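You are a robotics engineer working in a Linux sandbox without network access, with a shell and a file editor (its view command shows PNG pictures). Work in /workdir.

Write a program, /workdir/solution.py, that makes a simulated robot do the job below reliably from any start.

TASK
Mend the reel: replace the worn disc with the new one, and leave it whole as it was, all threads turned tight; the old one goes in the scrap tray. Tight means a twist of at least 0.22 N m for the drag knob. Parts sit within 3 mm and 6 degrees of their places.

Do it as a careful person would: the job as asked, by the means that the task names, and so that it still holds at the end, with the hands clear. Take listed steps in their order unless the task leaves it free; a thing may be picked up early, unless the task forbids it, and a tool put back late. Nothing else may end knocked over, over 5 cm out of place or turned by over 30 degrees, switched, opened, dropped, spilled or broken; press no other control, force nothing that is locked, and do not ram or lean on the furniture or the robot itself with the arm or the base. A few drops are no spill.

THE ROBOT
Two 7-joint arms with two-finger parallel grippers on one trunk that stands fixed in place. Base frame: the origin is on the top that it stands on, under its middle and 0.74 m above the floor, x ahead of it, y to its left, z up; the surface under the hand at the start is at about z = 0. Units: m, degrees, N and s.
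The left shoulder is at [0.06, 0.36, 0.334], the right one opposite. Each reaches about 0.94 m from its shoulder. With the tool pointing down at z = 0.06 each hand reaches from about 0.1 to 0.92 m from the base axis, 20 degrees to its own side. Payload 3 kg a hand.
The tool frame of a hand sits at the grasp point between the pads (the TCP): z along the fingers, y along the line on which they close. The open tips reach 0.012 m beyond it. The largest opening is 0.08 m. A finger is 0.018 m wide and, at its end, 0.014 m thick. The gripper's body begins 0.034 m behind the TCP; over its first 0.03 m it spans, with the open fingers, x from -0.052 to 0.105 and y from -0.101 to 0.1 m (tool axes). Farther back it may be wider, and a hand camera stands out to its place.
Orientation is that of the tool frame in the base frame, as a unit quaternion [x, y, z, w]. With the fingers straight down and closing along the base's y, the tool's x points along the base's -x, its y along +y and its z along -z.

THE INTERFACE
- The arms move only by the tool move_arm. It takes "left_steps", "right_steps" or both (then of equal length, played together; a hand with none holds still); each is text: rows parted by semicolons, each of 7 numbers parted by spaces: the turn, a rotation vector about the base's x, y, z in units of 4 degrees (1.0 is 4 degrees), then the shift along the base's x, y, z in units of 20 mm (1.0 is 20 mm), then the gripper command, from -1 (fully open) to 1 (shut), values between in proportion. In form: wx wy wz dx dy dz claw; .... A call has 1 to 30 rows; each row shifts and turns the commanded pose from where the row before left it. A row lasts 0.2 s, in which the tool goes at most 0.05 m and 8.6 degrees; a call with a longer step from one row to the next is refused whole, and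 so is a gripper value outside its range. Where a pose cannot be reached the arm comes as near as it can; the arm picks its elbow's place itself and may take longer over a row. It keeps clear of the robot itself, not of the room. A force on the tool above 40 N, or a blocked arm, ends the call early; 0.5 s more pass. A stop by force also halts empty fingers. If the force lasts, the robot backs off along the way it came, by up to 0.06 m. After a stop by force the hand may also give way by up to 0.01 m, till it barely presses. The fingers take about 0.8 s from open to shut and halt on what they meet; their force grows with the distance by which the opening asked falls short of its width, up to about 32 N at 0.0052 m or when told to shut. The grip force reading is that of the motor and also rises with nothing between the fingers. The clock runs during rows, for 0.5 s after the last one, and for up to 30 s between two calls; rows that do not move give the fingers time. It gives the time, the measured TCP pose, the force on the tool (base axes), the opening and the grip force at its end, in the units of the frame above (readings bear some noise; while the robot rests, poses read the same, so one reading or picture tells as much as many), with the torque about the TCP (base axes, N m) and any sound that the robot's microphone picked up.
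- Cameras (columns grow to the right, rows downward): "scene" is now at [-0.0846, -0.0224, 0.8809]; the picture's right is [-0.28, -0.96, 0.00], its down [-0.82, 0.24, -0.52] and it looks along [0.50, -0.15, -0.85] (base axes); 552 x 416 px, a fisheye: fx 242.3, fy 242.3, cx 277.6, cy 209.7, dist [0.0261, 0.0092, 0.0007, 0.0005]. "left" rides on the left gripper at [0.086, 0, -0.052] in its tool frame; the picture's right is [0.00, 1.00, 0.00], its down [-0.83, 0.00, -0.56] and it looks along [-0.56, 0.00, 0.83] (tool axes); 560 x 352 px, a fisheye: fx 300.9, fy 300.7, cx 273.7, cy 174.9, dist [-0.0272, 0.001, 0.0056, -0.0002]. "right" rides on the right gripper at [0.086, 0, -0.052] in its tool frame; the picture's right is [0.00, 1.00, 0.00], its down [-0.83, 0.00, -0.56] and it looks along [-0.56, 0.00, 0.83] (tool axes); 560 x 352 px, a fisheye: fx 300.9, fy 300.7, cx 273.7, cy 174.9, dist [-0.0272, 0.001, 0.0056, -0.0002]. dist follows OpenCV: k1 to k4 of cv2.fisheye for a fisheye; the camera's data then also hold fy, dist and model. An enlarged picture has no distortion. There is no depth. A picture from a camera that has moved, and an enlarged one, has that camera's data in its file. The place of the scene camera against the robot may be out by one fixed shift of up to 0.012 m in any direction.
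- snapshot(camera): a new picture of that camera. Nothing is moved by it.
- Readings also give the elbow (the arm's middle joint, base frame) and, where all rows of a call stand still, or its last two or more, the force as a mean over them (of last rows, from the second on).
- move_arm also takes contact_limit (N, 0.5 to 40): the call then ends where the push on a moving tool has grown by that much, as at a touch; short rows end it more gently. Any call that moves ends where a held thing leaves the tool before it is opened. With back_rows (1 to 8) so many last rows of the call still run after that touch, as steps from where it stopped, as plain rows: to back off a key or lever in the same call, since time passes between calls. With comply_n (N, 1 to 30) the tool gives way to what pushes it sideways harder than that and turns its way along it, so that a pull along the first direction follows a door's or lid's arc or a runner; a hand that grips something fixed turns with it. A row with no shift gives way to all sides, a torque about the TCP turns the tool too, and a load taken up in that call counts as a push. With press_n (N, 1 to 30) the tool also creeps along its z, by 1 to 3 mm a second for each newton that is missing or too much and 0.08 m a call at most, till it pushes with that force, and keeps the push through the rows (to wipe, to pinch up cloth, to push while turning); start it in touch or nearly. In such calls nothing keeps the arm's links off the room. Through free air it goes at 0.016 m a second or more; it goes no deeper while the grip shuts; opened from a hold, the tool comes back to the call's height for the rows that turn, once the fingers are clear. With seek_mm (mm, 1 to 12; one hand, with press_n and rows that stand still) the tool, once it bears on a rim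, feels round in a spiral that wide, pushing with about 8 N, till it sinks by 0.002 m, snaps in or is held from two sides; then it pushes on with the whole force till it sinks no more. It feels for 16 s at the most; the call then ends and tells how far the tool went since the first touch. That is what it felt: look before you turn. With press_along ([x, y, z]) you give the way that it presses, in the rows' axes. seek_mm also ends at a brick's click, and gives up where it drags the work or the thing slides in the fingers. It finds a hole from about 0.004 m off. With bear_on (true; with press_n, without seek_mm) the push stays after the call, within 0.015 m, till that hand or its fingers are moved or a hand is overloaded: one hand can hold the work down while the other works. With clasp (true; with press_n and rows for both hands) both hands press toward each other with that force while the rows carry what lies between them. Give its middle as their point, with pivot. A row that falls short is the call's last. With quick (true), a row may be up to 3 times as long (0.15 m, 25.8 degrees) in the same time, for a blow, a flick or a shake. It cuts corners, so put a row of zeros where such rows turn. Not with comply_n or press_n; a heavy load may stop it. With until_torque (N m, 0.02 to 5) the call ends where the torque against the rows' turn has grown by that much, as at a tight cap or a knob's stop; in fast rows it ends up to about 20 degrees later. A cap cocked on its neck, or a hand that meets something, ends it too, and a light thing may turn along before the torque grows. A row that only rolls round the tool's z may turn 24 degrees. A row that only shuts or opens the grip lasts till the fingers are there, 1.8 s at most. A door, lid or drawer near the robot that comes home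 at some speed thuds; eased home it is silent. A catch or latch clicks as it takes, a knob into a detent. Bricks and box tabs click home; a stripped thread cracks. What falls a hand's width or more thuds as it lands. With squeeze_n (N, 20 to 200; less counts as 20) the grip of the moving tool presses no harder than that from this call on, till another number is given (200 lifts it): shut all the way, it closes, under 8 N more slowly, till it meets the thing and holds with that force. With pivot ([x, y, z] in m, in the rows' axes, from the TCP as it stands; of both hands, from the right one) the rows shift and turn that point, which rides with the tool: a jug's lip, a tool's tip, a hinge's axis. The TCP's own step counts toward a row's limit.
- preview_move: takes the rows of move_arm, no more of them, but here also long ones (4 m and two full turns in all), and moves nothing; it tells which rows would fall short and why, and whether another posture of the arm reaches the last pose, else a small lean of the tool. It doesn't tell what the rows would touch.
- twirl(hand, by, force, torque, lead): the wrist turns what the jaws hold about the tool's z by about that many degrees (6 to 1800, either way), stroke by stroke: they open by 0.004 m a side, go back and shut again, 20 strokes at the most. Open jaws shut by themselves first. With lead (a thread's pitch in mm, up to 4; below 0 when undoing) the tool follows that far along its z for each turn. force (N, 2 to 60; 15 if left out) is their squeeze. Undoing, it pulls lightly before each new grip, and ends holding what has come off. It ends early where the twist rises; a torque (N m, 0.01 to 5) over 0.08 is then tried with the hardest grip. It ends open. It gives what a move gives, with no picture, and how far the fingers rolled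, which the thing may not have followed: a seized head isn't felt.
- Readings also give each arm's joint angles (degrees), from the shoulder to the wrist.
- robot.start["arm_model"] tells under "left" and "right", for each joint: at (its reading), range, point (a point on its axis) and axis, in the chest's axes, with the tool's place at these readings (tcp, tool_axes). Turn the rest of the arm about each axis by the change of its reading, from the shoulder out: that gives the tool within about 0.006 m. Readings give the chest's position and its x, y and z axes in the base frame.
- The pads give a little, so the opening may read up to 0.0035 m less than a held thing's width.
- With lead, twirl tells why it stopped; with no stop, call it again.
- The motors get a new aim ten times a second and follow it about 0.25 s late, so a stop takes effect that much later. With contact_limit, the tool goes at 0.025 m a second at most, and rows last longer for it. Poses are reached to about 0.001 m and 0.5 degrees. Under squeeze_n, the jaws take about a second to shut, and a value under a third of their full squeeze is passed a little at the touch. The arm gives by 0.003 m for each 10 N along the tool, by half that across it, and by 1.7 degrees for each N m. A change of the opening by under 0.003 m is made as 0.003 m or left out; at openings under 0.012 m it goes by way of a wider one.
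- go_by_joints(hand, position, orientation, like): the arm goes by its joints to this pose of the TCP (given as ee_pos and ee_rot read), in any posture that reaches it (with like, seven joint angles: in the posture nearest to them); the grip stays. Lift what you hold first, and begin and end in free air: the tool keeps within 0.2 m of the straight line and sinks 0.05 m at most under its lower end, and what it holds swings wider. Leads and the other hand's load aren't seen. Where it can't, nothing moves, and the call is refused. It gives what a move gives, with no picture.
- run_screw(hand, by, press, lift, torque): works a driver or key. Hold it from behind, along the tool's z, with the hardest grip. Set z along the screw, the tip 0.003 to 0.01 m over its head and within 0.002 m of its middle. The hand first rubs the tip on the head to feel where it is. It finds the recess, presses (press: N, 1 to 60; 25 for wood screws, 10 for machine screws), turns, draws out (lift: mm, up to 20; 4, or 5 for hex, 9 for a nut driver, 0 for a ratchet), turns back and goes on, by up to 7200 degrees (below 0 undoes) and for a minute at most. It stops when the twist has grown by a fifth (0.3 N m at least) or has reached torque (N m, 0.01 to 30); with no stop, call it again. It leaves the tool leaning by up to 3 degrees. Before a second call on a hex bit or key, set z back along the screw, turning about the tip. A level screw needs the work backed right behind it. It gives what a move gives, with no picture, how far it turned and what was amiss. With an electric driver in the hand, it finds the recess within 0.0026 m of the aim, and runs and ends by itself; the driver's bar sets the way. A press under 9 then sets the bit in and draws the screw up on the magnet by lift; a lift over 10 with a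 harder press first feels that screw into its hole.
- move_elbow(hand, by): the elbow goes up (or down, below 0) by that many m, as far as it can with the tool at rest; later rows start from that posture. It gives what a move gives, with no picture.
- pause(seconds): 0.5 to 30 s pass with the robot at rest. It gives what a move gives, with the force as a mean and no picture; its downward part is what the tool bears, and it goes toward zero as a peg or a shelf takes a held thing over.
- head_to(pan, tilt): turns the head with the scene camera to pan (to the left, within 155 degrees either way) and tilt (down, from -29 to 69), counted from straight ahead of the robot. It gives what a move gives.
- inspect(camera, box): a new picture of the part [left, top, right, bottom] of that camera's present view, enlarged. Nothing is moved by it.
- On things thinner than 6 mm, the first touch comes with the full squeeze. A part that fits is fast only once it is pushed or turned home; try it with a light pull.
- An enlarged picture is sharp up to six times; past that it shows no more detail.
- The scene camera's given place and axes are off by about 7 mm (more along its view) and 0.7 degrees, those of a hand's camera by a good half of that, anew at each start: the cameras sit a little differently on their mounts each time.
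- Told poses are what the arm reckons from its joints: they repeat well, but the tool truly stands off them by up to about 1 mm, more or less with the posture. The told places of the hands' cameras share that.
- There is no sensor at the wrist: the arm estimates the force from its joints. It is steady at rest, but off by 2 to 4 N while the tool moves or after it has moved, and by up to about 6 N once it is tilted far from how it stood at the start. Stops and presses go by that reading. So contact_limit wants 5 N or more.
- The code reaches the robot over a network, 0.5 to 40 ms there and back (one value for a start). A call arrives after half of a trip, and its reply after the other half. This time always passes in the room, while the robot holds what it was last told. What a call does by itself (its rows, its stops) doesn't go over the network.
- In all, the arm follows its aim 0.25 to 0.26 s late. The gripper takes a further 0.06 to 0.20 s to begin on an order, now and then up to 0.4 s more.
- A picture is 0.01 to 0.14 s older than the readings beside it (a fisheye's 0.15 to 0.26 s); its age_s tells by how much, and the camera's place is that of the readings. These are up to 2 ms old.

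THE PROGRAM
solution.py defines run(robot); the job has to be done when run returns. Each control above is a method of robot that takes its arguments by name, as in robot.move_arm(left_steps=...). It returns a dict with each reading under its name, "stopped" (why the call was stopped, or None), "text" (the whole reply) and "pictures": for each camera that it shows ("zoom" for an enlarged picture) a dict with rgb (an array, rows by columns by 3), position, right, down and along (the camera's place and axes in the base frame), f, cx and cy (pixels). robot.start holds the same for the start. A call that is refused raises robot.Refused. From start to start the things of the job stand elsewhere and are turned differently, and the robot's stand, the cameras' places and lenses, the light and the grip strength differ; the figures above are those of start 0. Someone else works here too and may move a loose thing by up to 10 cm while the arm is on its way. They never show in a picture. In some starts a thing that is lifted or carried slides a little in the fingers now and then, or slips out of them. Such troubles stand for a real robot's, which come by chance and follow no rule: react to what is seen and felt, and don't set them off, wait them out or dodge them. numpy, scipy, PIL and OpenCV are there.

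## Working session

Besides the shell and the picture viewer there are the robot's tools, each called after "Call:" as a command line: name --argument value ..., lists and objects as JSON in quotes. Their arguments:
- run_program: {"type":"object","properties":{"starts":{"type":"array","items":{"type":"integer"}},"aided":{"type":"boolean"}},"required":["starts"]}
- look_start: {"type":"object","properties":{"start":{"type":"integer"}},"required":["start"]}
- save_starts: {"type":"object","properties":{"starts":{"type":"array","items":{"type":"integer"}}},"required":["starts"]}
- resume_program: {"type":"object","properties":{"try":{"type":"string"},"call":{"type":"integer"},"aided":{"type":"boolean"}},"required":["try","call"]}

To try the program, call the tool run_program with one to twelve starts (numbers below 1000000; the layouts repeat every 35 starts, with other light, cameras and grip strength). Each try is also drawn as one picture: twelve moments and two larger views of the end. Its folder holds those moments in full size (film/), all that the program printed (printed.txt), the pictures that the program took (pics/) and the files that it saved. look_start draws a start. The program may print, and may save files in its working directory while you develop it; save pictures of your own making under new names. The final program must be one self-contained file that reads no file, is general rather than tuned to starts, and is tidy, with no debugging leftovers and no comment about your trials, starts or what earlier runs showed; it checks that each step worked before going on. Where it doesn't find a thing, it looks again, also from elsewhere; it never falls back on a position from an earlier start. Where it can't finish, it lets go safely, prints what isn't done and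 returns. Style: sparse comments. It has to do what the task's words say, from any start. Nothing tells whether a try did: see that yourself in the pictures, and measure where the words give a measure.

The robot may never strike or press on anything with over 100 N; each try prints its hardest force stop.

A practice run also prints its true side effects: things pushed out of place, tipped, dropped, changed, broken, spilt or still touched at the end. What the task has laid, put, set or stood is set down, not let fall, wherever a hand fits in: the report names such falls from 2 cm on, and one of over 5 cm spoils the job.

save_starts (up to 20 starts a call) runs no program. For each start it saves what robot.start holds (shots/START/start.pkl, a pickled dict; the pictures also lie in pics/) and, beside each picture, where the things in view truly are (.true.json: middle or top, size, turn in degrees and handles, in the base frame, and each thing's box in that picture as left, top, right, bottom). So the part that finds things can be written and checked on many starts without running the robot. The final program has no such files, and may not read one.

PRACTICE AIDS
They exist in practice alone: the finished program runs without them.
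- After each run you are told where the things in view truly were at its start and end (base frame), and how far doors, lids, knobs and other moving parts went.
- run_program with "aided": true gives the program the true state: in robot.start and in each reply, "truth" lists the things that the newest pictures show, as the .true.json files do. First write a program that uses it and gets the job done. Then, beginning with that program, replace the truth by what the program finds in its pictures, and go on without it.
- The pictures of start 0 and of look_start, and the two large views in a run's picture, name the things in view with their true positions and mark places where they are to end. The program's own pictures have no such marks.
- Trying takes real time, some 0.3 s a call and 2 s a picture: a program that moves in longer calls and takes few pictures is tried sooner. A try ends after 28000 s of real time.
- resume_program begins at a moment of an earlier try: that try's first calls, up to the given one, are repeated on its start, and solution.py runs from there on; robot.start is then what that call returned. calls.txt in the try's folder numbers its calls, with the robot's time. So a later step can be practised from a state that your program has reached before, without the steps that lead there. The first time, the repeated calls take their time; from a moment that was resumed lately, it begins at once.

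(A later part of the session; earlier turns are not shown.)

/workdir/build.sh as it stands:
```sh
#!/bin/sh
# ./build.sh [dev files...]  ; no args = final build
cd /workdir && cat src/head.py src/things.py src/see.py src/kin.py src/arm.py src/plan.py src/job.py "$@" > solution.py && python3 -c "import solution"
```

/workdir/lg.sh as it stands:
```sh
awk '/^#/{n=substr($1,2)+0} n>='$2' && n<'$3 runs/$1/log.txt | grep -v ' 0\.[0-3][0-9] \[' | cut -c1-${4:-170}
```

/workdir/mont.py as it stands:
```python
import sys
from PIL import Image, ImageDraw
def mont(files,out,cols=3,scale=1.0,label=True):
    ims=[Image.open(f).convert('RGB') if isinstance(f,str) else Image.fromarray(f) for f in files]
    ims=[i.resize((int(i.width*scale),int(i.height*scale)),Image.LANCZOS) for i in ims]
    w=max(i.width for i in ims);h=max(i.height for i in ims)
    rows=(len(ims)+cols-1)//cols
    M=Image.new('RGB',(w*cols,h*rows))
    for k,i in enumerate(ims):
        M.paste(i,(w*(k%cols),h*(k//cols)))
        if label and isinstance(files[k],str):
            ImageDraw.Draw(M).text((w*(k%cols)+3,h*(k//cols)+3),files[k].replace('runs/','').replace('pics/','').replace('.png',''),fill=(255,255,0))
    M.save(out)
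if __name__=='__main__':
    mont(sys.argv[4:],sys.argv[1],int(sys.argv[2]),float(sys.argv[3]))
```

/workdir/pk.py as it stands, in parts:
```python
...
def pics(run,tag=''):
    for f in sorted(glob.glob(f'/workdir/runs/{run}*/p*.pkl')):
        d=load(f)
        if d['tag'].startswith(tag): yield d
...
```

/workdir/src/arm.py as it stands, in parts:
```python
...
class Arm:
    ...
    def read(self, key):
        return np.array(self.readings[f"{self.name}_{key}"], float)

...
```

```bash
cd /workdir && cat t_eff.py | head -40; cat fake.py | head -120
```

```text
from fake import *
def setup(n):
    F=Fake(n); s=S.Job(S.Log(F)); s.make_way(); T={t['name']:t for t in F.start['truth']}
    true=lambda n,d=0:np.array([*T[n].get('centre',T[n].get('top'))[:2],T[n]['yaw']+d,0,0,0.])
    s.places[S.REEL]=true('line spool',90); l=true('leaflet',90); l[:2]=S.local(l,-0.0965)
    s.yaws=dict.fromkeys(S.PARTS,true('line spool')[2]); s.places[S.WORN]=s.seat(S.WORN)
    s.places.update({S.LEAFLET:l,S.TRAY:true('scrap'),S.NEW:true('new disc')}); return s
best=lambda r:min([c+st for _,_,c,st in r],default=99)
if __name__=='__main__':
  os.chdir('/workdir/tmp')
  for n in sys.argv[1:]:
    s=setup(n); B=s.bench
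    print(n,B.reel[:3].round(2),s.places[S.TRAY][:2],'reel L/R',*[f"{best(B.rank(a,s.grasps(S.WORN,[35]),.058,0,B.around(S.WORN,s.places[S.WORN]))):.1f}" for a in s.arms],
      'tray L35/L0/R35/R0',*[f"{best(B.rank(a,*s.scrapping(S.Hold.planned(S.WORN,l)))):.1f}" for a in s.arms for l in (35,0)])
# kinematic stand-in for the robot, to test the planning offline
import pickle, json, sys, time, os, numpy as np
from scipy.spatial.transform import Rotation
sys.path.insert(0,'/workdir')
import solution as S
LAY=list(json.load(open('/workdir/layouts.json')).values()) if isinstance(json.load(open('/workdir/layouts.json')),dict) else json.load(open('/workdir/layouts.json'))
SOLID=[S.block(0,0,1,radius=0.05)]+[S.block(0.02,y,1,(0.04,0),0.075) for y in (-.36,.36)]
def shuffle(T,seed):
    rng=np.random.default_rng(seed); reel=np.array(LAY[rng.integers(20)]['reel'])
    if seed>=100: reel=np.array([(.17,-.2,-90),(.17,-.1,-90),(.22,-.2,-90),(.191,-.092,-45),(.156,-.127,-45),(.12,-.1,-90),(.32,-.05,-90),(.226,-.198,-45)][seed%8])
    def pick(k):
        l=LAY[rng.integers(20)]; d=S.local([0,0,-l['reel'][2]],*(np.array(l[k][:2])-l['reel'][:2]))+rng.normal(0,0.008,2)
        return np.r_[S.local(reel,*d),l[k][2]-l['reel'][2]+reel[2]]
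    while True:
        d,t,l=pick('disc'),pick('tray'),pick('leaf'); lb=S.block(*l[:2],1,(0.21,0.0965),0,l[2])
        if min(S.flat_gap(d,b) for b in SOLID+[lb])>0.055 and min(S.flat_gap(t,b) for b in SOLID+[lb])>0.07 and d[0]>0.02 and t[0]>0: break
    for k,v in (('new disc',d),('scrap',t),('leaflet',l),('line spool',reel),('reel crank',reel),('drag knob',reel)):
        T[k]=dict(name=k,centre=[*v[:2],0],yaw=v[2])
class Fake:
    class Refused(Exception): pass
    def __init__(s,n):
        seed=int(n); n=seed%20
        s.start=pickle.load(open(f'/workdir/shots/{n}/start.pkl','rb')); T={}
        for c in ['scene','left','right']:
            for o in json.load(open(f'/workdir/shots/{n}/pics/000_{c}.true.json'))['things']: T.setdefault(o['name'],o)
        if seed>=20: shuffle(T,seed)
        s.start['truth']=list(T.values()); s.st={k:v for k,v in s.start.items() if k not in('pictures','truth')}; s.st['text']=''
        s.C={h:S.Chain(s.start['arm_model'][h],np.array(s.start['chest position'])) for h in ('left','right')}
    def sim(s,k):
        h='left' if 'left_steps' in k else 'right'
        rows=np.array([[float(v) for v in r.split()] for r in k[h+'_steps'].split(';')])
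        p=np.array(s.st[h+'_ee_pos']); R=Rotation.from_quat(s.st[h+'_ee_rot']); P=[]
        for r in rows:
            n=int(max(np.linalg.norm(r[:3])/2,np.linalg.norm(r[3:6])/1))+1
            for i in range(n):
                p=p+r[3:6]*0.02/n; R=Rotation.from_rotvec(r[:3]*4/n,degrees=True)*R; x=R.as_matrix()[:,0]
                P.append([*p,np.degrees(np.arctan2(x[1],x[0])),np.degrees(np.arcsin(x[2]))])
        Q,m=s.C[h].follow(np.radians(s.st[h+'_joint angles']),np.array(P)[None])
        return h,p,R,Q[0,-1],m.max(),rows
    def move_arm(s,**k):
        h,p,R,q,m,rows=s.sim(k)
        assert len(rows)<=30 and np.linalg.norm(rows[:,3:6],axis=1).max()<2.5
        s.st.update({h+'_ee_pos':p.round(4).tolist(),h+'_ee_rot':R.as_quat().tolist(),h+'_joint angles':np.degrees(q).tolist()}); s.st['time_s']+=0.2*len(rows)+0.5
        c=rows[-1,6]; s.st[h+'_opening']=s.width if c>0.9 else (1-c)*0.04; s.st[h+'_gripper_force']=30*(c>0.9)
        if c>0.9 and len(k)==1: s.carry+=np.linalg.norm(rows[:,3:6],axis=1).sum()*0.02; s.top=max(s.top,(p[2]+0.02*(np.cumsum(rows[:,5])-rows[:,5].sum())).max())
        return dict(s.st)
    def preview_move(s,**k):
        r=s.sim(k); assert len(r[5])<=30
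        return {'text':'every row is in reach' if r[4]<0.004 else 'short'}
    def go_by_joints(s,hand,position,orientation,like):
        s.st.update({hand+'_ee_pos':np.round(position,4).tolist(),hand+'_ee_rot':orientation,hand+'_joint angles':like}); s.st['time_s']+=3; s.nj+=1; s.njl+=s.st[hand+'_gripper_force']>10
        return dict(s.st)
    nj=njl=carry=top=0
    def head_to(s,**k): return dict(s.st)
    def inspect(s,**k): return {'text':''}
    snapshot=inspect


from solution import hook
def draw(B,f):
    import cv2
    X,Y=np.meshgrid(np.arange(0.7,-0.12,-0.0025),np.arange(0.5,-0.6,-0.0025),indexing='ij'); P=np.stack([X,Y],-1)
    im=np.full(X.shape+(3,),230,np.uint8); px=lambda b:(int((0.5-b[1])/0.0025),int((0.7-b[0])/0.0025))
    for b in sorted(B.blocks()+B.trunk,key=lambda b:b[2]):
        im[S.flat_gap(P,b)<=0.001]=(200-min(b[2],0.3)*600,100,min(b[2],0.3)*800)
    for w in WAYS:
        for a,b in zip(w,w[1:]): cv2.line(im,px(a),px(b),(0,0,255) if max(a[2],b[2])>0.2 else (0,140,0),1)
    cv2.putText(im,n,(5,20),0,0.7,(0,0,0),2); cv2.imwrite(f,im)
WAYS=[]
@hook(S.Arm,'follow')
def _(orig,s,path,*a,**k):
    if s.hold: WAYS.append(np.array(path))
    return orig(s,path,*a,**k)
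@hook(S.Job,'scrap')
def _(orig,s,p):
    orig(s,p); draw(s.bench,'map.png'); WAYS.clear()
@hook(S.Bench,'rank')
def _(orig,s,arm,goals,*a):
    r=orig(s,arm,goals,*a)
    if len(goals)>100: S.Log.it.note('RANK',len(goals),*[f'{g[0,[0,1,3]].round(2).tolist()} {c:.2f}+{st:.2f}' for g,_,c,st in r[:5]])
    return r
@hook(S.Bench,'ways')
def _(orig,s,arm,*a):
    r=orig(s,arm,*a); S.Log.it.note('ways',[round(float(c),2) for c,_ in r]); return r
S.print=lambda *a,**k:None
if __name__=='__main__':
    @hook(S.Bench,'reach')
    def _(orig,s,arm,goals,opening,costs=0,blocks=None):
        try: return orig(s,arm,goals,opening,costs,blocks)
        except S.OutOfReach:
            import traceback
            r=s.rank(arm,goals,opening,costs,blocks or s.blocks())
            events.append(f"{arm.name[0]}:{[f.name for f in traceback.extract_stack()][-3]}:{len(r)}"); S.Log.it.note('FAIL',events[-1])
            if len(events)>6: draw(s,'map.png'); raise S.Trouble('many')
            raise
    @hook(S.Arm,'grip')
    def _(orig,s,part,*a): F.width=part.width; orig(s,part,*a)
    S.Arm.set_down=lambda s,h:(s.move(S.raised(s.pose,h-s.aim[2]),0.002,contact_limit=6),0)[1]
    S.Arm.tug=lambda s:s.hold is None
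    S.Camera.calibrate=lambda s:None
    S.Job.read_yaws=lambda s:None
    S.Job.tighten=lambda s,arm,end:arm.roll(-200,12)
    def locate(s,camera,thing,near,reach=0):
        B=s.bench
        if camera and sys._getframe(3).f_code.co_name in('pick','scrap') and thing not in B.stack and not (thing is S.TRAY and not camera.arm.hold) and rng.random()<0.2 and thing not in moved:
            rad=getattr(thing,'radius',0.065)
            for _ in range(50):
                a=rng.random()*7; p=near[:2]+rng.uniform(0.04,0.1)*np.array([np.cos(a),np.sin(a)])
                if min(S.flat_gap(p,b) for b in B.blocks(thing)+SOLID)>rad+0.01+0.04*(thing is S.CRANK):
                    s.places[thing]=np.r_[p,near[2:]]; moved.append(thing); S.Log.it.note('MOVED',thing.name,p); break
        return True
    S.Job.locate=locate
    def survey(s):
        s.make_way(); T={t['name']:t for t in F.start['truth']}
        true=lambda n,d=0:np.array([*T[n].get('centre',T[n].get('top'))[:2],T[n]['yaw']+d,0,0,0.])
        s.places[S.REEL]=true('line spool',90); l=true('leaflet',90); l[:2]=S.local(l,-0.0965)
        s.yaws=dict.fromkeys(S.PARTS,true('line spool')[2]); s.places.update({p:s.seat(p) for p in S.PARTS})
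        s.places.update({S.LEAFLET:l,S.TRAY:true('scrap'),S.NEW:true('new disc')}); s.left.open(0.054)
        s.bench.reach(s.left,S.lookouts(s.bench.reel,0.305),0.06)
        for h in (0.16,):
```

```bash
cd /workdir && ./build.sh dev.py
```

```text
(no output)
```

Call:
run_program --starts '[112,185,157,124,105,107,109,110,113,117,118,120]' --aided true

```text
start 112: the program ran to its end; ended at 910 s after 384 calls; force stops 0; side effects: none; picture: runs/026_start112/film.png
truly, at the start (base frame, m): new disc middle [0.039, -0.213, 0.005], turned -21.0 degrees; line spool middle [0.22, -0.1, 0.058], turned -90.0 degrees; reel crank middle [0.22, -0.1, 0.091], turned -90.0 degrees; brass collar middle [0.22, -0.1, 0.092], turned -90.0 degrees; drag knob middle [0.22, -0.1, 0.109], turned -90.0 degrees; scrap top [0.079, 0.172, 0.004], turned -111.0 degrees; leaflet middle [0.499, -0.191, 0.133], turned -82.0 degrees
truly, at the end (base frame, m): line spool middle [0.22, -0.1, 0.058], turned -89.0 degrees; reel crank middle [0.221, -0.1, 0.091], turned -90.0 degrees; brass collar middle [0.22, -0.1, 0.092], turned -90.0 degrees; drag knob middle [0.22, -0.1, 0.109], turned 137.0 degrees; worn disc middle [0.087, 0.168, 0.009], turned 149.0 degrees; scrap top [0.079, 0.172, 0.004], turned -111.0 degrees
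The new disc is in, the drag knob is tight and the worn disc lies in the scrap tray.
t 909.2 cpu 109

start 185: the program ran to its end; ended at 768 s after 335 calls; force stops 0; side effects: none; picture: runs/026_start185/film.png
truly, at the start (base frame, m): new disc middle [0.319, -0.186, 0.005], turned 179.0 degrees; line spool middle [0.226, -0.057, 0.058], turned -45.0 degrees; reel crank middle [0.226, -0.057, 0.091], turned -45.0 degrees; drag knob middle [0.226, -0.057, 0.109], turned -45.0 degrees; scrap top [0.024, 0.165, 0.004], turned -76.0 degrees; leaflet middle [0.413, 0.13, 0.133], turned -46.0 degrees
truly, at the end (base frame, m): new disc middle [0.226, -0.057, 0.033], turned 134.0 degrees; line spool middle [0.226, -0.056, 0.058], turned -45.0 degrees; reel crank middle [0.226, -0.056, 0.091], turned -44.0 degrees; brass collar middle [0.226, -0.057, 0.092], turned 37.0 degrees; drag knob middle [0.226, -0.057, 0.109], turned 130.0 degrees; worn disc middle [0.025, 0.163, 0.009], turned -25.0 degrees; scrap top [0.024, 0.165, 0.004], turned -76.0 degrees
The new disc is in, the drag knob is tight and the worn disc lies in the scrap tray.
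t 767.6 cpu 84

start 157: the program ran to its end; ended at 815 s after 324 calls; force stops 0; side effects: none; picture: runs/026_start157/film.png
truly, at the start (base frame, m): new disc middle [0.39, -0.141, 0.005], turned -154.0 degrees; line spool middle [0.226, -0.057, 0.058], turned -45.0 degrees; reel crank middle [0.226, -0.057, 0.091], turned -45.0 degrees; brass collar middle [0.226, -0.057, 0.092], turned -45.0 degrees; drag knob middle [0.226, -0.057, 0.109], turned -45.0 degrees; scrap top [0.005, 0.197, 0.004], turned -9.0 degrees; leaflet middle [0.407, 0.137, 0.133], turned -34.0 degrees
truly, at the end (base frame, m): new disc middle [0.226, -0.057, 0.033], turned 86.0 degrees; line spool middle [0.226, -0.057, 0.058], turned -44.0 degrees; reel crank middle [0.226, -0.057, 0.091], turned -45.0 degrees; brass collar middle [0.226, -0.056, 0.092], turned 114.0 degrees; drag knob middle [0.226, -0.057, 0.109], turned -177.0 degrees; worn disc middle [0.001, 0.19, 0.009], turned -69.0 degrees; scrap top [0.005, 0.197, 0.004], turned -9.0 degrees
#181 Setback: the new disc is not where it was.
The new disc is in, the drag knob is tight and the worn disc lies in the scrap tray.
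t 813.9 cpu 92

start 124: the program ran to its end; ended at 1713 s after 712 calls; force stops 0; side effects: none; picture: runs/026_start124/film.png
truly, at the start (base frame, m): new disc middle [0.288, -0.399, 0.005], turned 5.0 degrees; line spool middle [0.17, -0.15, 0.058], turned -90.0 degrees; reel crank middle [0.17, -0.15, 0.091], turned -90.0 degrees; drag knob middle [0.17, -0.15, 0.109], turned -90.0 degrees; scrap top [0.149, 0.125, 0.004], turned -58.0 degrees; leaflet middle [0.46, -0.066, 0.133], turned -89.0 degrees
truly, at the end (base frame, m): new disc middle [0.171, -0.15, 0.033], turned 65.0 degrees; line spool middle [0.171, -0.15, 0.058], turned -90.0 degrees; reel crank middle [0.17, -0.15, 0.091], turned -89.0 degrees; brass collar middle [0.171, -0.15, 0.092], turned 8.0 degrees; drag knob middle [0.17, -0.15, 0.109], turned 82.0 degrees; worn disc middle [0.148, 0.125, 0.009], turned -169.0 degrees; scrap top [0.149, 0.125, 0.004], turned -58.0 degrees
The new disc is in, the drag knob is tight and the worn disc lies in the scrap tray.
t 1712.1 cpu 149

start 105: the program ran to its end; ended at 883 s after 348 calls; force stops 0; side effects: none; picture: runs/026_start105/film.png
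truly, at the start (base frame, m): new disc middle [0.069, -0.168, 0.005], turned -173.0 degrees; line spool middle [0.22, -0.15, 0.058], turned -90.0 degrees; reel crank middle [0.22, -0.15, 0.091], turned -90.0 degrees; brass collar middle [0.22, -0.15, 0.092], turned -90.0 degrees; drag knob middle [0.22, -0.15, 0.109], turned -90.0 degrees; scrap top [0.102, 0.154, 0.004], turned -78.0 degrees; leaflet middle [0.465, -0.166, 0.133], turned -95.0 degrees
truly, at the end (base frame, m): line spool middle [0.22, -0.15, 0.058], turned -92.0 degrees; reel crank middle [0.22, -0.151, 0.091], turned -91.0 degrees; brass collar middle [0.22, -0.15, 0.092], turned 9.0 degrees; drag knob middle [0.22, -0.15, 0.109], turned 142.0 degrees; worn disc middle [0.103, 0.153, 0.009], turned 161.0 degrees; scrap top [0.102, 0.154, 0.004], turned -78.0 degrees
The new disc is in, the drag knob is tight and the worn disc lies in the scrap tray.
t 882.6 cpu 95

start 107: the program ran to its end; ended at 806 s after 324 calls; force stops 0; side effects: none; picture: runs/026_start107/film.png
truly, at the start (base frame, m): new disc middle [0.462, -0.243, 0.005], turned 115.0 degrees; line spool middle [0.297, -0.127, 0.058], turned -45.0 degrees; reel crank middle [0.297, -0.127, 0.091], turned -45.0 degrees; brass collar middle [0.297, -0.127, 0.092], turned -45.0 degrees; drag knob middle [0.297, -0.127, 0.109], turned -45.0 degrees; scrap top [0.144, 0.111, 0.004], turned -49.0 degrees; leaflet middle [0.5, -0.01, 0.133], turned -38.0 degrees
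truly, at the end (base frame, m): new disc middle [0.297, -0.127, 0.033], turned 40.0 degrees; line spool middle [0.296, -0.128, 0.058], turned -46.0 degrees; reel crank middle [0.297, -0.128, 0.091], turned -44.0 degrees; brass collar middle [0.297, -0.128, 0.092], turned -158.0 degrees; drag knob middle [0.297, -0.127, 0.109], turned 172.0 degrees; worn disc middle [0.146, 0.113, 0.009], turned 21.0 degrees; scrap top [0.144, 0.111, 0.004], turned -49.0 degrees
The new disc is in, the drag knob is tight and the worn disc lies in the scrap tray.
t 805.3 cpu 85

start 109: the program ran to its end; ended at 834 s after 344 calls; force stops 0; side effects: none; picture: runs/026_start109/film.png
truly, at the start (base frame, m): new disc middle [0.247, -0.245, 0.005], turned 45.0 degrees; line spool middle [0.17, -0.05, 0.058], turned -90.0 degrees; reel crank middle [0.17, -0.05, 0.091], turned -90.0 degrees; brass collar middle [0.17, -0.05, 0.092], turned -90.0 degrees; drag knob middle [0.17, -0.05, 0.109], turned -90.0 degrees; scrap top [0.063, 0.164, 0.004], turned -65.0 degrees; leaflet middle [0.439, -0.113, 0.133], turned -98.0 degrees
truly, at the end (base frame, m): new disc middle [0.17, -0.05, 0.033], turned 30.0 degrees; line spool middle [0.169, -0.05, 0.058], turned -91.0 degrees; reel crank middle [0.171, -0.05, 0.091], turned -91.0 degrees; brass collar middle [0.169, -0.05, 0.092], turned -83.0 degrees; drag knob middle [0.17, -0.05, 0.109], turned 134.0 degrees; worn disc middle [0.07, 0.151, 0.009], turned 166.0 degrees; scrap top [0.063, 0.164, 0.004], turned -65.0 degrees
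The new disc is in, the drag knob is tight and the worn disc lies in the scrap tray.
t 833.1 cpu 82

start 110: the program ran to its end; ended at 746 s after 305 calls; force stops 0; side effects: none; picture: runs/026_start110/film.png
truly, at the start (base frame, m): new disc middle [0.342, -0.146, 0.005], turned -17.0 degrees; line spool middle [0.226, -0.057, 0.058], turned -45.0 degrees; reel crank middle [0.226, -0.057, 0.091], turned -45.0 degrees; brass collar middle [0.226, -0.057, 0.092], turned -45.0 degrees; drag knob middle [0.226, -0.057, 0.109], turned -45.0 degrees; scrap top [0.108, 0.183, 0.004], turned -46.0 degrees; leaflet middle [0.485, 0.072, 0.133], turned -44.0 degrees
truly, at the end (base frame, m): new disc middle [0.226, -0.056, 0.033], turned -17.0 degrees; line spool middle [0.226, -0.056, 0.058], turned -46.0 degrees; reel crank middle [0.226, -0.057, 0.091], turned -45.0 degrees; brass collar middle [0.226, -0.057, 0.092], turned -127.0 degrees; drag knob middle [0.226, -0.057, 0.109], turned -115.0 degrees; worn disc middle [0.113, 0.168, 0.009], turned -6.0 degrees; scrap top [0.108, 0.182, 0.004], turned -46.0 degrees
The new disc is in, the drag knob is tight and the worn disc lies in the scrap tray.
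t 745.5 cpu 83

start 113: the program ran to its end; ended at 754 s after 308 calls; force stops 0; side effects: none; picture: runs/026_start113/film.png
truly, at the start (base frame, m): new disc middle [0.267, -0.296, 0.005], turned -72.0 degrees; line spool middle [0.297, -0.127, 0.058], turned -45.0 degrees; reel crank middle [0.297, -0.127, 0.091], turned -45.0 degrees; brass collar middle [0.297, -0.127, 0.092], turned -45.0 degrees; drag knob middle [0.297, -0.127, 0.109], turned -45.0 degrees; scrap top [0.103, 0.065, 0.004], turned -40.0 degrees; leaflet middle [0.378, 0.13, 0.133], turned -47.0 degrees
truly, at the end (base frame, m): new disc middle [0.297, -0.128, 0.033], turned -118.0 degrees; line spool middle [0.298, -0.127, 0.058], turned -46.0 degrees; reel crank middle [0.297, -0.127, 0.091], turned -45.0 degrees; brass collar middle [0.296, -0.127, 0.092], turned 135.0 degrees; drag knob middle [0.297, -0.127, 0.109], turned -71.0 degrees; worn disc middle [0.109, 0.072, 0.009], turned 50.0 degrees; scrap top [0.103, 0.065, 0.004], turned -40.0 degrees
The new disc is in, the drag knob is tight and the worn disc lies in the scrap tray.
t 753.1 cpu 90

start 117: the program ran to its end; ended at 1186 s after 500 calls; force stops 0; side effects: none; picture: runs/026_start117/film.png
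truly, at the start (base frame, m): new disc middle [0.232, -0.284, 0.005], turned -54.0 degrees; line spool middle [0.22, -0.1, 0.058], turned -90.0 degrees; reel crank middle [0.22, -0.1, 0.091], turned -90.0 degrees; brass collar middle [0.22, -0.1, 0.092], turned -90.0 degrees; drag knob middle [0.22, -0.1, 0.109], turned -90.0 degrees; scrap top [0.108, 0.152, 0.004], turned -60.0 degrees; leaflet middle [0.487, 0.009, 0.133], turned -95.0 degrees
truly, at the end (base frame, m): new disc middle [0.22, -0.1, 0.033], turned -115.0 degrees; line spool middle [0.22, -0.1, 0.058], turned -93.0 degrees; reel crank middle [0.518, 0.291, 0.012], turned 40.0 degrees; brass collar middle [0.271, -0.22, 0.005], turned 45.0 degrees; drag knob middle [0.328, 0.059, 0.012], turned -178.0 degrees; worn disc middle [0.103, 0.15, 0.009], turned 170.0 degrees; scrap top [0.108, 0.152, 0.004], turned -60.0 degrees
#245 Setback: the crank left the fingers.
Stopped, as the crank is nowhere to be seen. Not done: fitting the crank, fitting the brass collar, fitting the drag knob.
t 1185.7 cpu 205

start 118: the program ran to its end; ended at 771 s after 324 calls; force stops 0; side effects: none; picture: runs/026_start118/film.png
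truly, at the start (base frame, m): new disc middle [0.273, -0.346, 0.005], turned -172.0 degrees; line spool middle [0.32, -0.2, 0.058], turned -90.0 degrees; reel crank middle [0.32, -0.2, 0.091], turned -90.0 degrees; brass collar middle [0.32, -0.2, 0.092], turned -90.0 degrees; drag knob middle [0.32, -0.2, 0.109], turned -90.0 degrees; scrap top [0.264, 0.033, 0.004], turned -81.0 degrees; leaflet middle [0.562, -0.218, 0.133], turned -102.0 degrees; scrap tray middle [0.264, 0.033, 0.011], turned -81.0 degrees
truly, at the end (base frame, m): new disc middle [0.32, -0.2, 0.033], turned -173.0 degrees; line spool middle [0.32, -0.2, 0.058], turned -91.0 degrees; reel crank middle [0.32, -0.2, 0.091], turned -90.0 degrees; brass collar middle [0.32, -0.2, 0.092], turned -128.0 degrees; drag knob middle [0.32, -0.2, 0.109], turned -163.0 degrees; worn disc middle [0.267, 0.033, 0.009], turned -170.0 degrees; scrap top [0.264, 0.033, 0.004], turned -81.0 degrees
#180 Setback: the fingers have missed the new disc.
The new disc is in, the drag knob is tight and the worn disc lies in the scrap tray.
t 770.5 cpu 91

start 120: the program ran to its end; ended at 773 s after 322 calls; force stops 1, the hardest at 40 N; side effects: none; picture: runs/026_start120/film.png
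truly, at the start (base frame, m): new disc middle [0.291, -0.336, 0.005], turned 58.0 degrees; line spool middle [0.297, -0.127, 0.058], turned -45.0 degrees; reel crank middle [0.297, -0.127, 0.091], turned -45.0 degrees; brass collar middle [0.297, -0.127, 0.092], turned -45.0 degrees; drag knob middle [0.297, -0.127, 0.109], turned -45.0 degrees; scrap top [0.113, 0.152, 0.004], turned -30.0 degrees; leaflet middle [0.46, 0.108, 0.133], turned -54.0 degrees
truly, at the end (base frame, m): new disc middle [0.298, -0.127, 0.033], turned -18.0 degrees; line spool middle [0.297, -0.127, 0.058], turned -46.0 degrees; reel crank middle [0.297, -0.128, 0.091], turned -45.0 degrees; brass collar middle [0.298, -0.128, 0.092], turned -36.0 degrees; drag knob middle [0.297, -0.127, 0.109], turned -175.0 degrees; worn disc middle [0.118, 0.136, 0.009], turned 26.0 degrees; scrap top [0.113, 0.151, 0.004], turned -30.0 degrees
#134 Setback: the spool left the fingers.
The new disc is in, the drag knob is tight and the worn disc lies in the scrap tray.
t 772.1 cpu 95
```

```bash
cd /workdir
sh lg.sh 026_start117 238 247 260; echo; grep -E "STEP|MISHAP" runs/026_start124/log.txt | tr -d "'()>" | tr '\n' ';' | cut -c1-1500; echo; grep -n -E "above|40 N|overload|too high" runs/026_start120/log.txt | cut -c1-400
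```

```text
#238 mo l 2r t601 [0.2199 -0.1002 0.1666] [14.9 0] F[0.1 0.0 -0.9] Tz0.02 o0.0382 g0.0 
#240 mo l 30r t610 [0.4693 0.3401 0.186] [44.3 0] F[2.9 -1.2 0.8] Tz0.02 o0.0382 g0.0 
#241 mo l 6r t611 [0.4693 0.3397 0.0619] [44.3 0] F[0.8 0.6 2.5] Tz-0.03 o0.0382 g0.1 
>> see p0242 left crank 0.59 [0.4701 0.3404 0.0] [225.0 0.0 0.0] err [0.1 0.4 0.0] 0.3s
>> see p0242 left crank 0.60 [0.4704 0.3412 0.0008] [225.0 1.0 1.0] err [0.4 1.2 0.8] 0.1s
#243 mo l 15r contact=8 t615 [0.4706 0.3396 0.014] [44.8 0] F[-0.2 -1.4 2.4] Tz0.13 o0.0382 g0.1 
#244 mo l 3r squeeze=30 t617 [0.4706 0.3396 0.014] [44.8 0] F[-0.2 -1.5 2.5] Tz0.12 o0.0241 g29.6 
      TRUTH reel crank [0.471, 0.34, 0.013] y45.0 t0
#245 mo l* 11r contact=12 t619 [0.4699 0.3397 0.063] [44.8 0] F[0.2 -0.9 0.9] Tz-0.05 o0.0 g22.2 stopped in row 11 (left hand): the held thing left the tool
      TRUTH reel crank [0.519, 0.291, 0.013] y39.0 t95
>> MISHAP the crank left the fingers
#246 mo l 2r t620 [0.4699 0.3397 0.0629] [44.8 -0] F[0.2 -0.9 0.9] Tz-0.05 o0.0119 g0.0 
      TRUTH reel crank [0.518, 0.291, 0.012] y40.0 t90

 STEP take drag knob; STEP take brass collar; STEP take crank; STEP take spool; STEP scrap worn disc; STEP fit new disc; STEP fit spool; STEP fit crank; STEP fit brass collar; STEP fit drag knob; STEP take drag knob; STEP take brass collar; STEP take crank; STEP fit crank; STEP fit brass collar; STEP fit drag knob; STEP take drag knob; STEP take brass collar; STEP take crank; STEP fit crank; STEP fit brass collar; STEP fit drag knob; STEP None;

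115:#97 mo l* 30r contact=6 t200 [0.4461 -0.1199 0.0219] [-134.8 -0] F[-0.8 2.0 0.1] Tz0.13 o0.0396 g31.5 stopped in row 26 (left hand): the force on the tool passed its limit at 40 N (the readings are from after the stop)
```

```bash
cd /workdir && awk '/STEP \(.fit. .drag knob/{c++} c>=1' runs/026_start124/log.txt | grep -E "see .*scene|STEP|see .*crank" | cut -c1-170 | head -50; sed -n 110,120p runs/026_start120/log.txt | cut -c1-260
```

```text
>> STEP ('fit' 'drag knob')
>> see p0307 scene leaflet 0.54 [0.3727 -0.0653 0.0] [2.0 0.0 0.0]  0.1s
>> see p0308 scene scrap tray 0.86 [0.1492 0.1247 0.0] [-58.0 0.0 0.0] err [0.2 -0.3 0.0] 0.1s
>> see p0309 scene worn disc 0.84 [0.1481 0.1252 0.004] [12.0 0.0 0.0] err [0.1 0.2 0.0] 0.1s
>> see p0309 scene worn disc 0.84 [0.1507 0.1267 -0.0081] [11.0 -1.0 4.0] err [2.7 1.7 -12.1] 0.1s
>> see p0310 scene new disc 0.12 [0.1697 -0.142 0.028] [-299.0 0.0 0.0] err [-1.3 8.0 0.0] 0.1s
>> see p0310 scene spool 0.58 [0.1697 -0.1499 0.038] [55.0 0.0 0.0] err [-1.3 0.1 0.0] 0.1s
>> see p0310 scene crank 0.34 [0.1617 -0.1507 0.078] [461.0 0.0 0.0] err [-9.3 -0.7 0.0] 0.1s
>> see p0310 scene brass collar 0.34 [0.1877 -0.1372 0.087] [-209.0 0.0 0.0] err [17.7 12.8 0.0] 0.1s
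>> see p0310 scene drag knob 0.69 [0.1692 -0.15 0.098] [79.0 0.0 0.0] err [-0.8 0.0 -0.0] 0.1s
>> STEP ('take' 'drag knob')
>> STEP ('take' 'brass collar')
>> STEP ('take' 'crank')
>> see p0393 left crank 0.54 [0.1713 -0.15 0.078] [450.0 0.0 0.0] err [0.3 0.0 0.0] 0.3s
>> see p0397 left crank 0.54 [0.1709 -0.15 0.078] [450.0 0.0 0.0] err [-0.1 0.0 0.0] 0.3s
>> see p0407 left crank 0.56 [0.2599 0.0105 0.0] [540.0 0.0 0.0] err [-0.1 -0.5 0.0] 0.3s
>> see p0407 left crank 0.57 [0.26 0.0108 0.0002] [541.0 1.0 0.0] err [-0.0 -0.2 0.2] 0.1s
>> STEP ('fit' 'crank')
>> see p0411 left crank 0.60 [0.2601 0.0104 0.0] [540.0 0.0 0.0] err [0.1 -0.6 0.0] 0.2s
>> see p0411 left crank 0.60 [0.2601 0.0104 0.0] [540.0 0.0 0.0] err [0.1 -0.6 0.0] 0.1s
>> see p0422 left crank 0.53 [0.1693 -0.1506 0.078] [450.0 0.0 0.0] err [-0.7 -0.6 0.0] 0.3s
>> STEP ('fit' 'brass collar')
>> STEP ('fit' 'drag knob')
>> see p0502 scene leaflet 0.56 [0.3691 -0.0711 0.0] [1.0 0.0 0.0]  0.1s
>> see p0503 scene scrap tray 0.86 [0.1493 0.1247 0.0] [-58.0 0.0 0.0] err [0.3 -0.3 0.0] 0.1s
>> see p0504 scene worn disc 0.84 [0.1481 0.1252 0.004] [12.0 0.0 0.0] err [0.1 0.2 0.0] 0.1s
>> see p0504 scene worn disc 0.84 [0.1503 0.1259 -0.0062] [21.0 -7.0 6.0] err [2.3 0.9 -10.2] 0.1s
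>> see p0505 scene new disc 0.12 [0.1872 -0.142 0.028] [-299.0 0.0 0.0] err [16.2 8.0 0.0] 0.1s
>> see p0505 scene spool 0.55 [0.1699 -0.15 0.038] [91.0 0.0 0.0] err [-1.1 -0.0 0.0] 0.1s
>> see p0505 scene crank 0.36 [0.1605 -0.1516 0.078] [461.0 0.0 0.0] err [-9.5 -1.6 0.0] 0.1s
>> see p0505 scene brass collar 0.38 [0.159 -0.147 0.087] [-180.0 0.0 0.0] err [-11.0 4.0 0.0] 0.1s
>> see p0505 scene drag knob 0.69 [0.1688 -0.1498 0.098] [78.0 0.0 0.0] err [-1.2 0.2 -0.0] 0.1s
>> STEP ('take' 'drag knob')
>> STEP ('take' 'brass collar')
>> STEP ('take' 'crank')
>> see p0588 left crank 0.56 [0.1702 -0.1498 0.078] [450.0 0.0 0.0] err [0.2 0.2 0.0] 0.2s
>> see p0592 left crank 0.53 [0.1701 -0.1502 0.078] [450.0 0.0 0.0] err [0.1 -0.2 0.0] 0.2s
>> see p0602 left crank 0.62 [0.219 0.0106 0.0] [585.0 0.0 0.0] err [-0.0 -0.4 0.0] 0.3s
>> see p0602 left crank 0.63 [0.2189 0.0109 0.0004] [585.0 0.0 1.0] err [-0.1 -0.1 0.4] 0.1s
>> STEP ('fit' 'crank')
>> see p0606 left crank 0.63 [0.219 0.0105 0.0] [585.0 0.0 0.0] err [0.0 -0.5 0.0] 0.2s
>> see p0606 left crank 0.63 [0.2187 0.0106 -0.0001] [585.0 0.0 1.0] err [-0.3 -0.4 -0.1] 0.1s
>> see p0617 left crank 0.52 [0.1707 -0.15 0.078] [450.0 0.0 0.0] err [0.7 0.0 0.0] 0.2s
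>> STEP ('fit' 'brass collar')
>> STEP ('fit' 'drag knob')
>> see p0709 scene leaflet 0.54 [0.372 -0.075 0.0] [2.0 0.0 0.0]  0.1s
>> see p0710 scene scrap tray 0.86 [0.1493 0.1247 0.0] [-58.0 0.0 0.0] err [0.3 -0.3 0.0] 0.1s
>> see p0711 scene worn disc 0.84 [0.1481 0.1252 0.004] [12.0 0.0 0.0] err [0.1 0.2 0.0] 0.1s
>> see p0711 scene worn disc 0.84 [0.1504 0.1259 -0.007] [19.0 -8.0 5.0] err [2.4 0.9 -11.0] 0.1s
>> see p0712 scene new disc 0.13 [0.1896 -0.1461 0.028] [-299.0 0.0 0.0] err [18.6 3.9 0.0] 0.1s
      TRUTH drag knob [0.296, -0.127, 0.123] y-164.0 t0
#94 mo l* 5r contact=12 t186 [0.2966 -0.1268 0.1501] [-164.3 -0] F[0.3 1.9 -1.6] Tz-0.11 o0.0396 g31.8 
      TRUTH drag knob [0.297, -0.127, 0.14] y-164.0 t0
#96 mo l* 23r t194 [0.4461 -0.12 0.069] [-134.8 -0] F[-0.4 2.1 -1.2] Tz0.04 o0.0396 g31.3 
      TRUTH drag knob [0.446, -0.12, 0.059] y-134.0 t0
#97 mo l* 30r contact=6 t200 [0.4461 -0.1199 0.0219] [-134.8 -0] F[-0.8 2.0 0.1] Tz0.13 o0.0396 g31.5 stopped in row 26 (left hand): the force on the tool passed its limit at 40 N (the readings are from after the stop)
      TRUTH drag knob [0.446, -0.12, 0.012] y-134.0 t0
#98 mo l 2r t201 [0.446 -0.1199 0.0218] [-134.8 -0] F[-0.8 1.2 0.3] Tz0.0 o0.0495 g0.1 
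#99 mo l 11r contact=12 t204 [0.4465 -0.1195 0.0689] [-134.8 -0] F[-0.3 2.4 -1.6] Tz-0.05 o0.0495 g0.0 
>> see p0100 left drag knob 0.67 [0.4462 -0.1197 0.0] [406.0 0.0 0.0] err [0.2 0.3 0.0] 0.4s
>> see p0100 left drag knob 0.67 [0.4464 -0.1197 0.0001] [405.0 1.0 -1.0] err [0.4 0.3 0.1] 0.1s
```

```bash
cd /workdir
for f in runs/02[0146]_*/log.txt; do grep -B3 "MISHAP the .* left the" $f | python3 -c "
import sys,re
L=sys.stdin.read().split('--\n')
for b in L:
    m=re.findall(r't\d+ (\[[^\]]*\]) (\[[^\]]*\])',b); t=re.findall(r'TRUTH (.*)',b); n=re.findall(r'MISHAP the (.*) left the',b)
    if n: print('$f'[5:-8],n[0],m[-1] if m else '',t[-1][:90] if t else '')
"; done; ls runs/025_start73/*.pkl | wc -l; cat pk.py | head -30; cat t_fp2.py | head -40
```

```text
020_start39 brass collar ('[0.298 0.3342 0.3121]', '[60.8 0]') brass collar [0.297, 0.333, 0.005] y-58.0 t0
020_start42 spool ('[0.2211 -0.0988 0.1485]', '[-82.1 -0]') line spool [0.22, -0.1, 0.058] y-84.0 t0
020_start45 worn disc ('[0.2284 -0.0594 0.0665]', '[135.2 35]') 
021_start51 new disc ('[0.23 -0.0599 0.0542]', '[134.7 35]') new disc [0.227, -0.056, 0.033] y-67.0 t0
021_start70 spool ('[0.2194 -0.1494 0.1177]', '[-14.4 0]') line spool [0.22, -0.15, 0.058] y-86.0 t0
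021_start70 worn disc ('[0.2204 -0.1476 0.0649]', '[-89.1 35]') worn disc [0.22, -0.15, 0.033] y-91.0 t0
021_start78 spool ('[0.5024 -0.1889 0.1165]', '[161.4 -0]') line spool [0.515, -0.194, 0.02] y54.0 t0
021_start80 new disc ('[0.3223 -0.1887 0.0353]', '[134.6 35]') new disc [0.32, -0.185, 0.005] y179.0 t0
024_start115 worn disc ('[0.1652 0.0482 0.2804]', '[76.0 35]') worn disc [0.146, 0.068, 0.005] y-110.0 t0
024_start115 worn disc ('[0.1565 0.1177 0.222]', '[120.1 35]') worn disc [0.149, 0.093, 0.005] y-137.0 t0
024_start87 spool ('[0.2262 -0.0559 0.1486]', '[-60.5 0]') line spool [0.227, -0.057, 0.058] y-46.0 t0
026_start117 crank ('[0.4699 0.3397 0.063]', '[44.8 0]') reel crank [0.519, 0.291, 0.013] y39.0 t95
026_start120 spool ('[0.2967 -0.1269 0.1157]', '[-59.6 0]') line spool [0.297, -0.127, 0.058] y-46.0 t0
99
import pickle,glob,cv2,sys,numpy as np
def load(f):
    d=pickle.load(open(f,'rb')); d['pic']['rgb']=cv2.imdecode(d['pic']['rgb'],1); d['file']=f
    d['T']={t['name']:t for t in d.get('truth') or []}
    return d
def pics(run,tag=''):
    for f in sorted(glob.glob(f'/workdir/runs/{run}*/p*.pkl')):
        d=load(f)
        if d['tag'].startswith(tag): yield d
def label(d,im=None):
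    im=(d['pic']['rgb'] if im is None else im).copy(); cv2.putText(im,d['file'].split('/')[-2][:3]+' '+d['file'][-8:-4]+' '+d['tag'],(4,24),0,0.8,(255,0,255),2); return im
if __name__=='__main__':
    from mont import mont
    mont([label(d) for d in pics(sys.argv[1],sys.argv[2])][:30],'tmp/m.png',int(sys.argv[3]),float(sys.argv[4]))
import glob,pickle,sys,numpy as np,cv2,random,importlib.util
from collections import defaultdict
spec=importlib.util.spec_from_file_location('S',sys.argv[1]); S=importlib.util.module_from_spec(spec); sys.modules['S']=S; spec.loader.exec_module(S)
class R: start=pickle.load(open('shots/19/start.pkl','rb'))
job=S.Job(R); TH={t.name:t for t in S.PARTS+[S.REEL,S.TRAY,S.LEAFLET]}
files=sorted(glob.glob('runs/02[014]_*/p0*.pkl')); random.seed(1); random.shuffle(files)
rec=[]; om=S.View.match
def m(s,*a):
    r=om(s,*a); rec.append(r[1]); return r
S.View.match=m
class Cam:
    arm=None
    def look(s,*a): return s.v
T=defaultdict(list); Fp=defaultdict(list); n=0
for f in files:
    d=pickle.load(open(f,'rb'))
    if d['tag']!='locate' or 'leaflet' not in d['places']: continue
    n+=1
    if n>int(sys.argv[2]): break
    c=Cam(); c.v=S.View({**d['pic'],'rgb':cv2.imdecode(d['pic']['rgb'],1)},d['position'],d['axes'])
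    for name,place in d['places'].items():
        t=TH[name]; job.places.clear(); job.places.update({TH[k]:v.copy() for k,v in d['places'].items()}); rec.clear()
        if np.allclose(S.foot(place),d['point']) and t is not S.REEL:
            job.locate(c,t,place); T[name,d['camera']=='scene'].append(rec[0])
        elif t in S.PARTS and S.apart(place,d['point'])>.22 and random.random()<.6:
            job.locate(c,t,np.array([*d['point'][:2],0,0,0,0])); Fp[name].append((rec+[0,0])[:3])
for k in sorted(T): print('true',k,len(T[k]),np.percentile(T[k],[0,15,50]).round(2))
for k in sorted(Fp): print('false',k,len(Fp[k]),np.max(Fp[k],0).round(2),np.percentile(Fp[k],90,axis=0).round(2))
```

```bash
cd /workdir
cat > t_fall.py <<'E'
import sys,numpy as np,cv2,pk
from mont import mont
def cases(run,name):
    """pictures in which the named part lies tilted, with its pixel position"""
    for d in pk.pics(run):
        t=d['T'].get(name)
        if not t or (t.get('tilt') or 0)<20: continue
        c=np.array(t['centre']); r=(c-d['position'])@d['axes']; p=d['pic']; h,w=p['rgb'].shape[:2]
        if r[2]<=0: continue
        u=np.array([p['cx'],p['cy']])+p['f']*r[:2]/r[2]; s=p['f']/np.linalg.norm(r)
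        if (u>0.03*s).all() and (u<np.array([w,h])-0.03*s).all(): yield d,t,u,s
def crop(im,u,s,R,size=330):
    k=size/(2*R*s); return cv2.warpAffine(im,np.array([[k,0,size/2-k*u[0]],[0,k,size/2-k*u[1]]]),(size,size),flags=cv2.INTER_CUBIC)
ALL=[('026_start117','reel crank',.07),('025_start73','reel crank',.07),('025_start76','reel crank',.07),('025_start84','reel crank',.07),('025_start89','drag knob',.035),('025_start71','drag knob',.035),('025_start79','drag knob',.035),('025_start122','brass collar',.03)]
if __name__=='__main__':
    out=[]
    for run,name,R in ALL:
        C=list(cases(run,name)); print(run,name,len(C),C[-1][1] if C else '')
        for head in (0,1):
            c=[x for x in C if (x[0]['camera']=='scene')==head]
            if c:
                d,t,u,s=max(c,key=lambda x:x[3]); im=crop(d['pic']['rgb'],u,s,R); cv2.putText(im,f"{run[-3:]} t{t['tilt']} {d['camera']}",(4,18),0,0.6,(255,0,255),2); out.append(im)
    mont(out,'tmp/m.png',4,1.0)
E
python3 t_fall.py
```

```text
026_start117 reel crank 7 {'name': 'reel crank', 'centre': [0.518, 0.291, 0.012], 'size': [0.117, 0.025, 0.026], 'yaw': 40.0, 'tilt': 90, 'foot_top_z': [0.0, 0.025]}
025_start73 reel crank 13 {'name': 'reel crank', 'centre': [0.324, -0.084, 0.012], 'size': [0.117, 0.025, 0.026], 'yaw': -95.0, 'tilt': 90, 'foot_top_z': [0.0, 0.025]}
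025_start76 reel crank 16 {'name': 'reel crank', 'centre': [0.292, -0.164, 0.011], 'size': [0.117, 0.025, 0.026], 'yaw': -8.0, 'tilt': 108, 'foot_top_z': [-0.005, 0.026]}
025_start84 reel crank 14 {'name': 'reel crank', 'centre': [0.254, 0.057, 0.011], 'size': [0.117, 0.025, 0.026], 'yaw': 16.0, 'tilt': 108, 'foot_top_z': [-0.005, 0.026]}
025_start89 drag knob 11 {'name': 'drag knob', 'centre': [0.311, -0.077, 0.014], 'size': [0.042, 0.04, 0.023], 'yaw': -114.0, 'tilt': 44, 'foot_top_z': [-0.012, 0.041]}
025_start71 drag knob 7 {'name': 'drag knob', 'centre': [0.433, 0.087, 0.014], 'size': [0.042, 0.04, 0.023], 'yaw': 104.0, 'tilt': 45, 'foot_top_z': [-0.013, 0.042]}
025_start79 drag knob 31 {'name': 'drag knob', 'centre': [0.318, 0.073, 0.012], 'size': [0.042, 0.04, 0.023], 'yaw': 157.0, 'tilt': 180, 'foot_top_z': [0.0, 0.023]}
025_start122 brass collar 31 {'name': 'brass collar', 'centre': [0.284, -0.162, 0.01], 'size': [0.021, 0.021, 0.011], 'yaw': -1.0, 'tilt': 90, 'foot_top_z': [-0.004, 0.023]}
```

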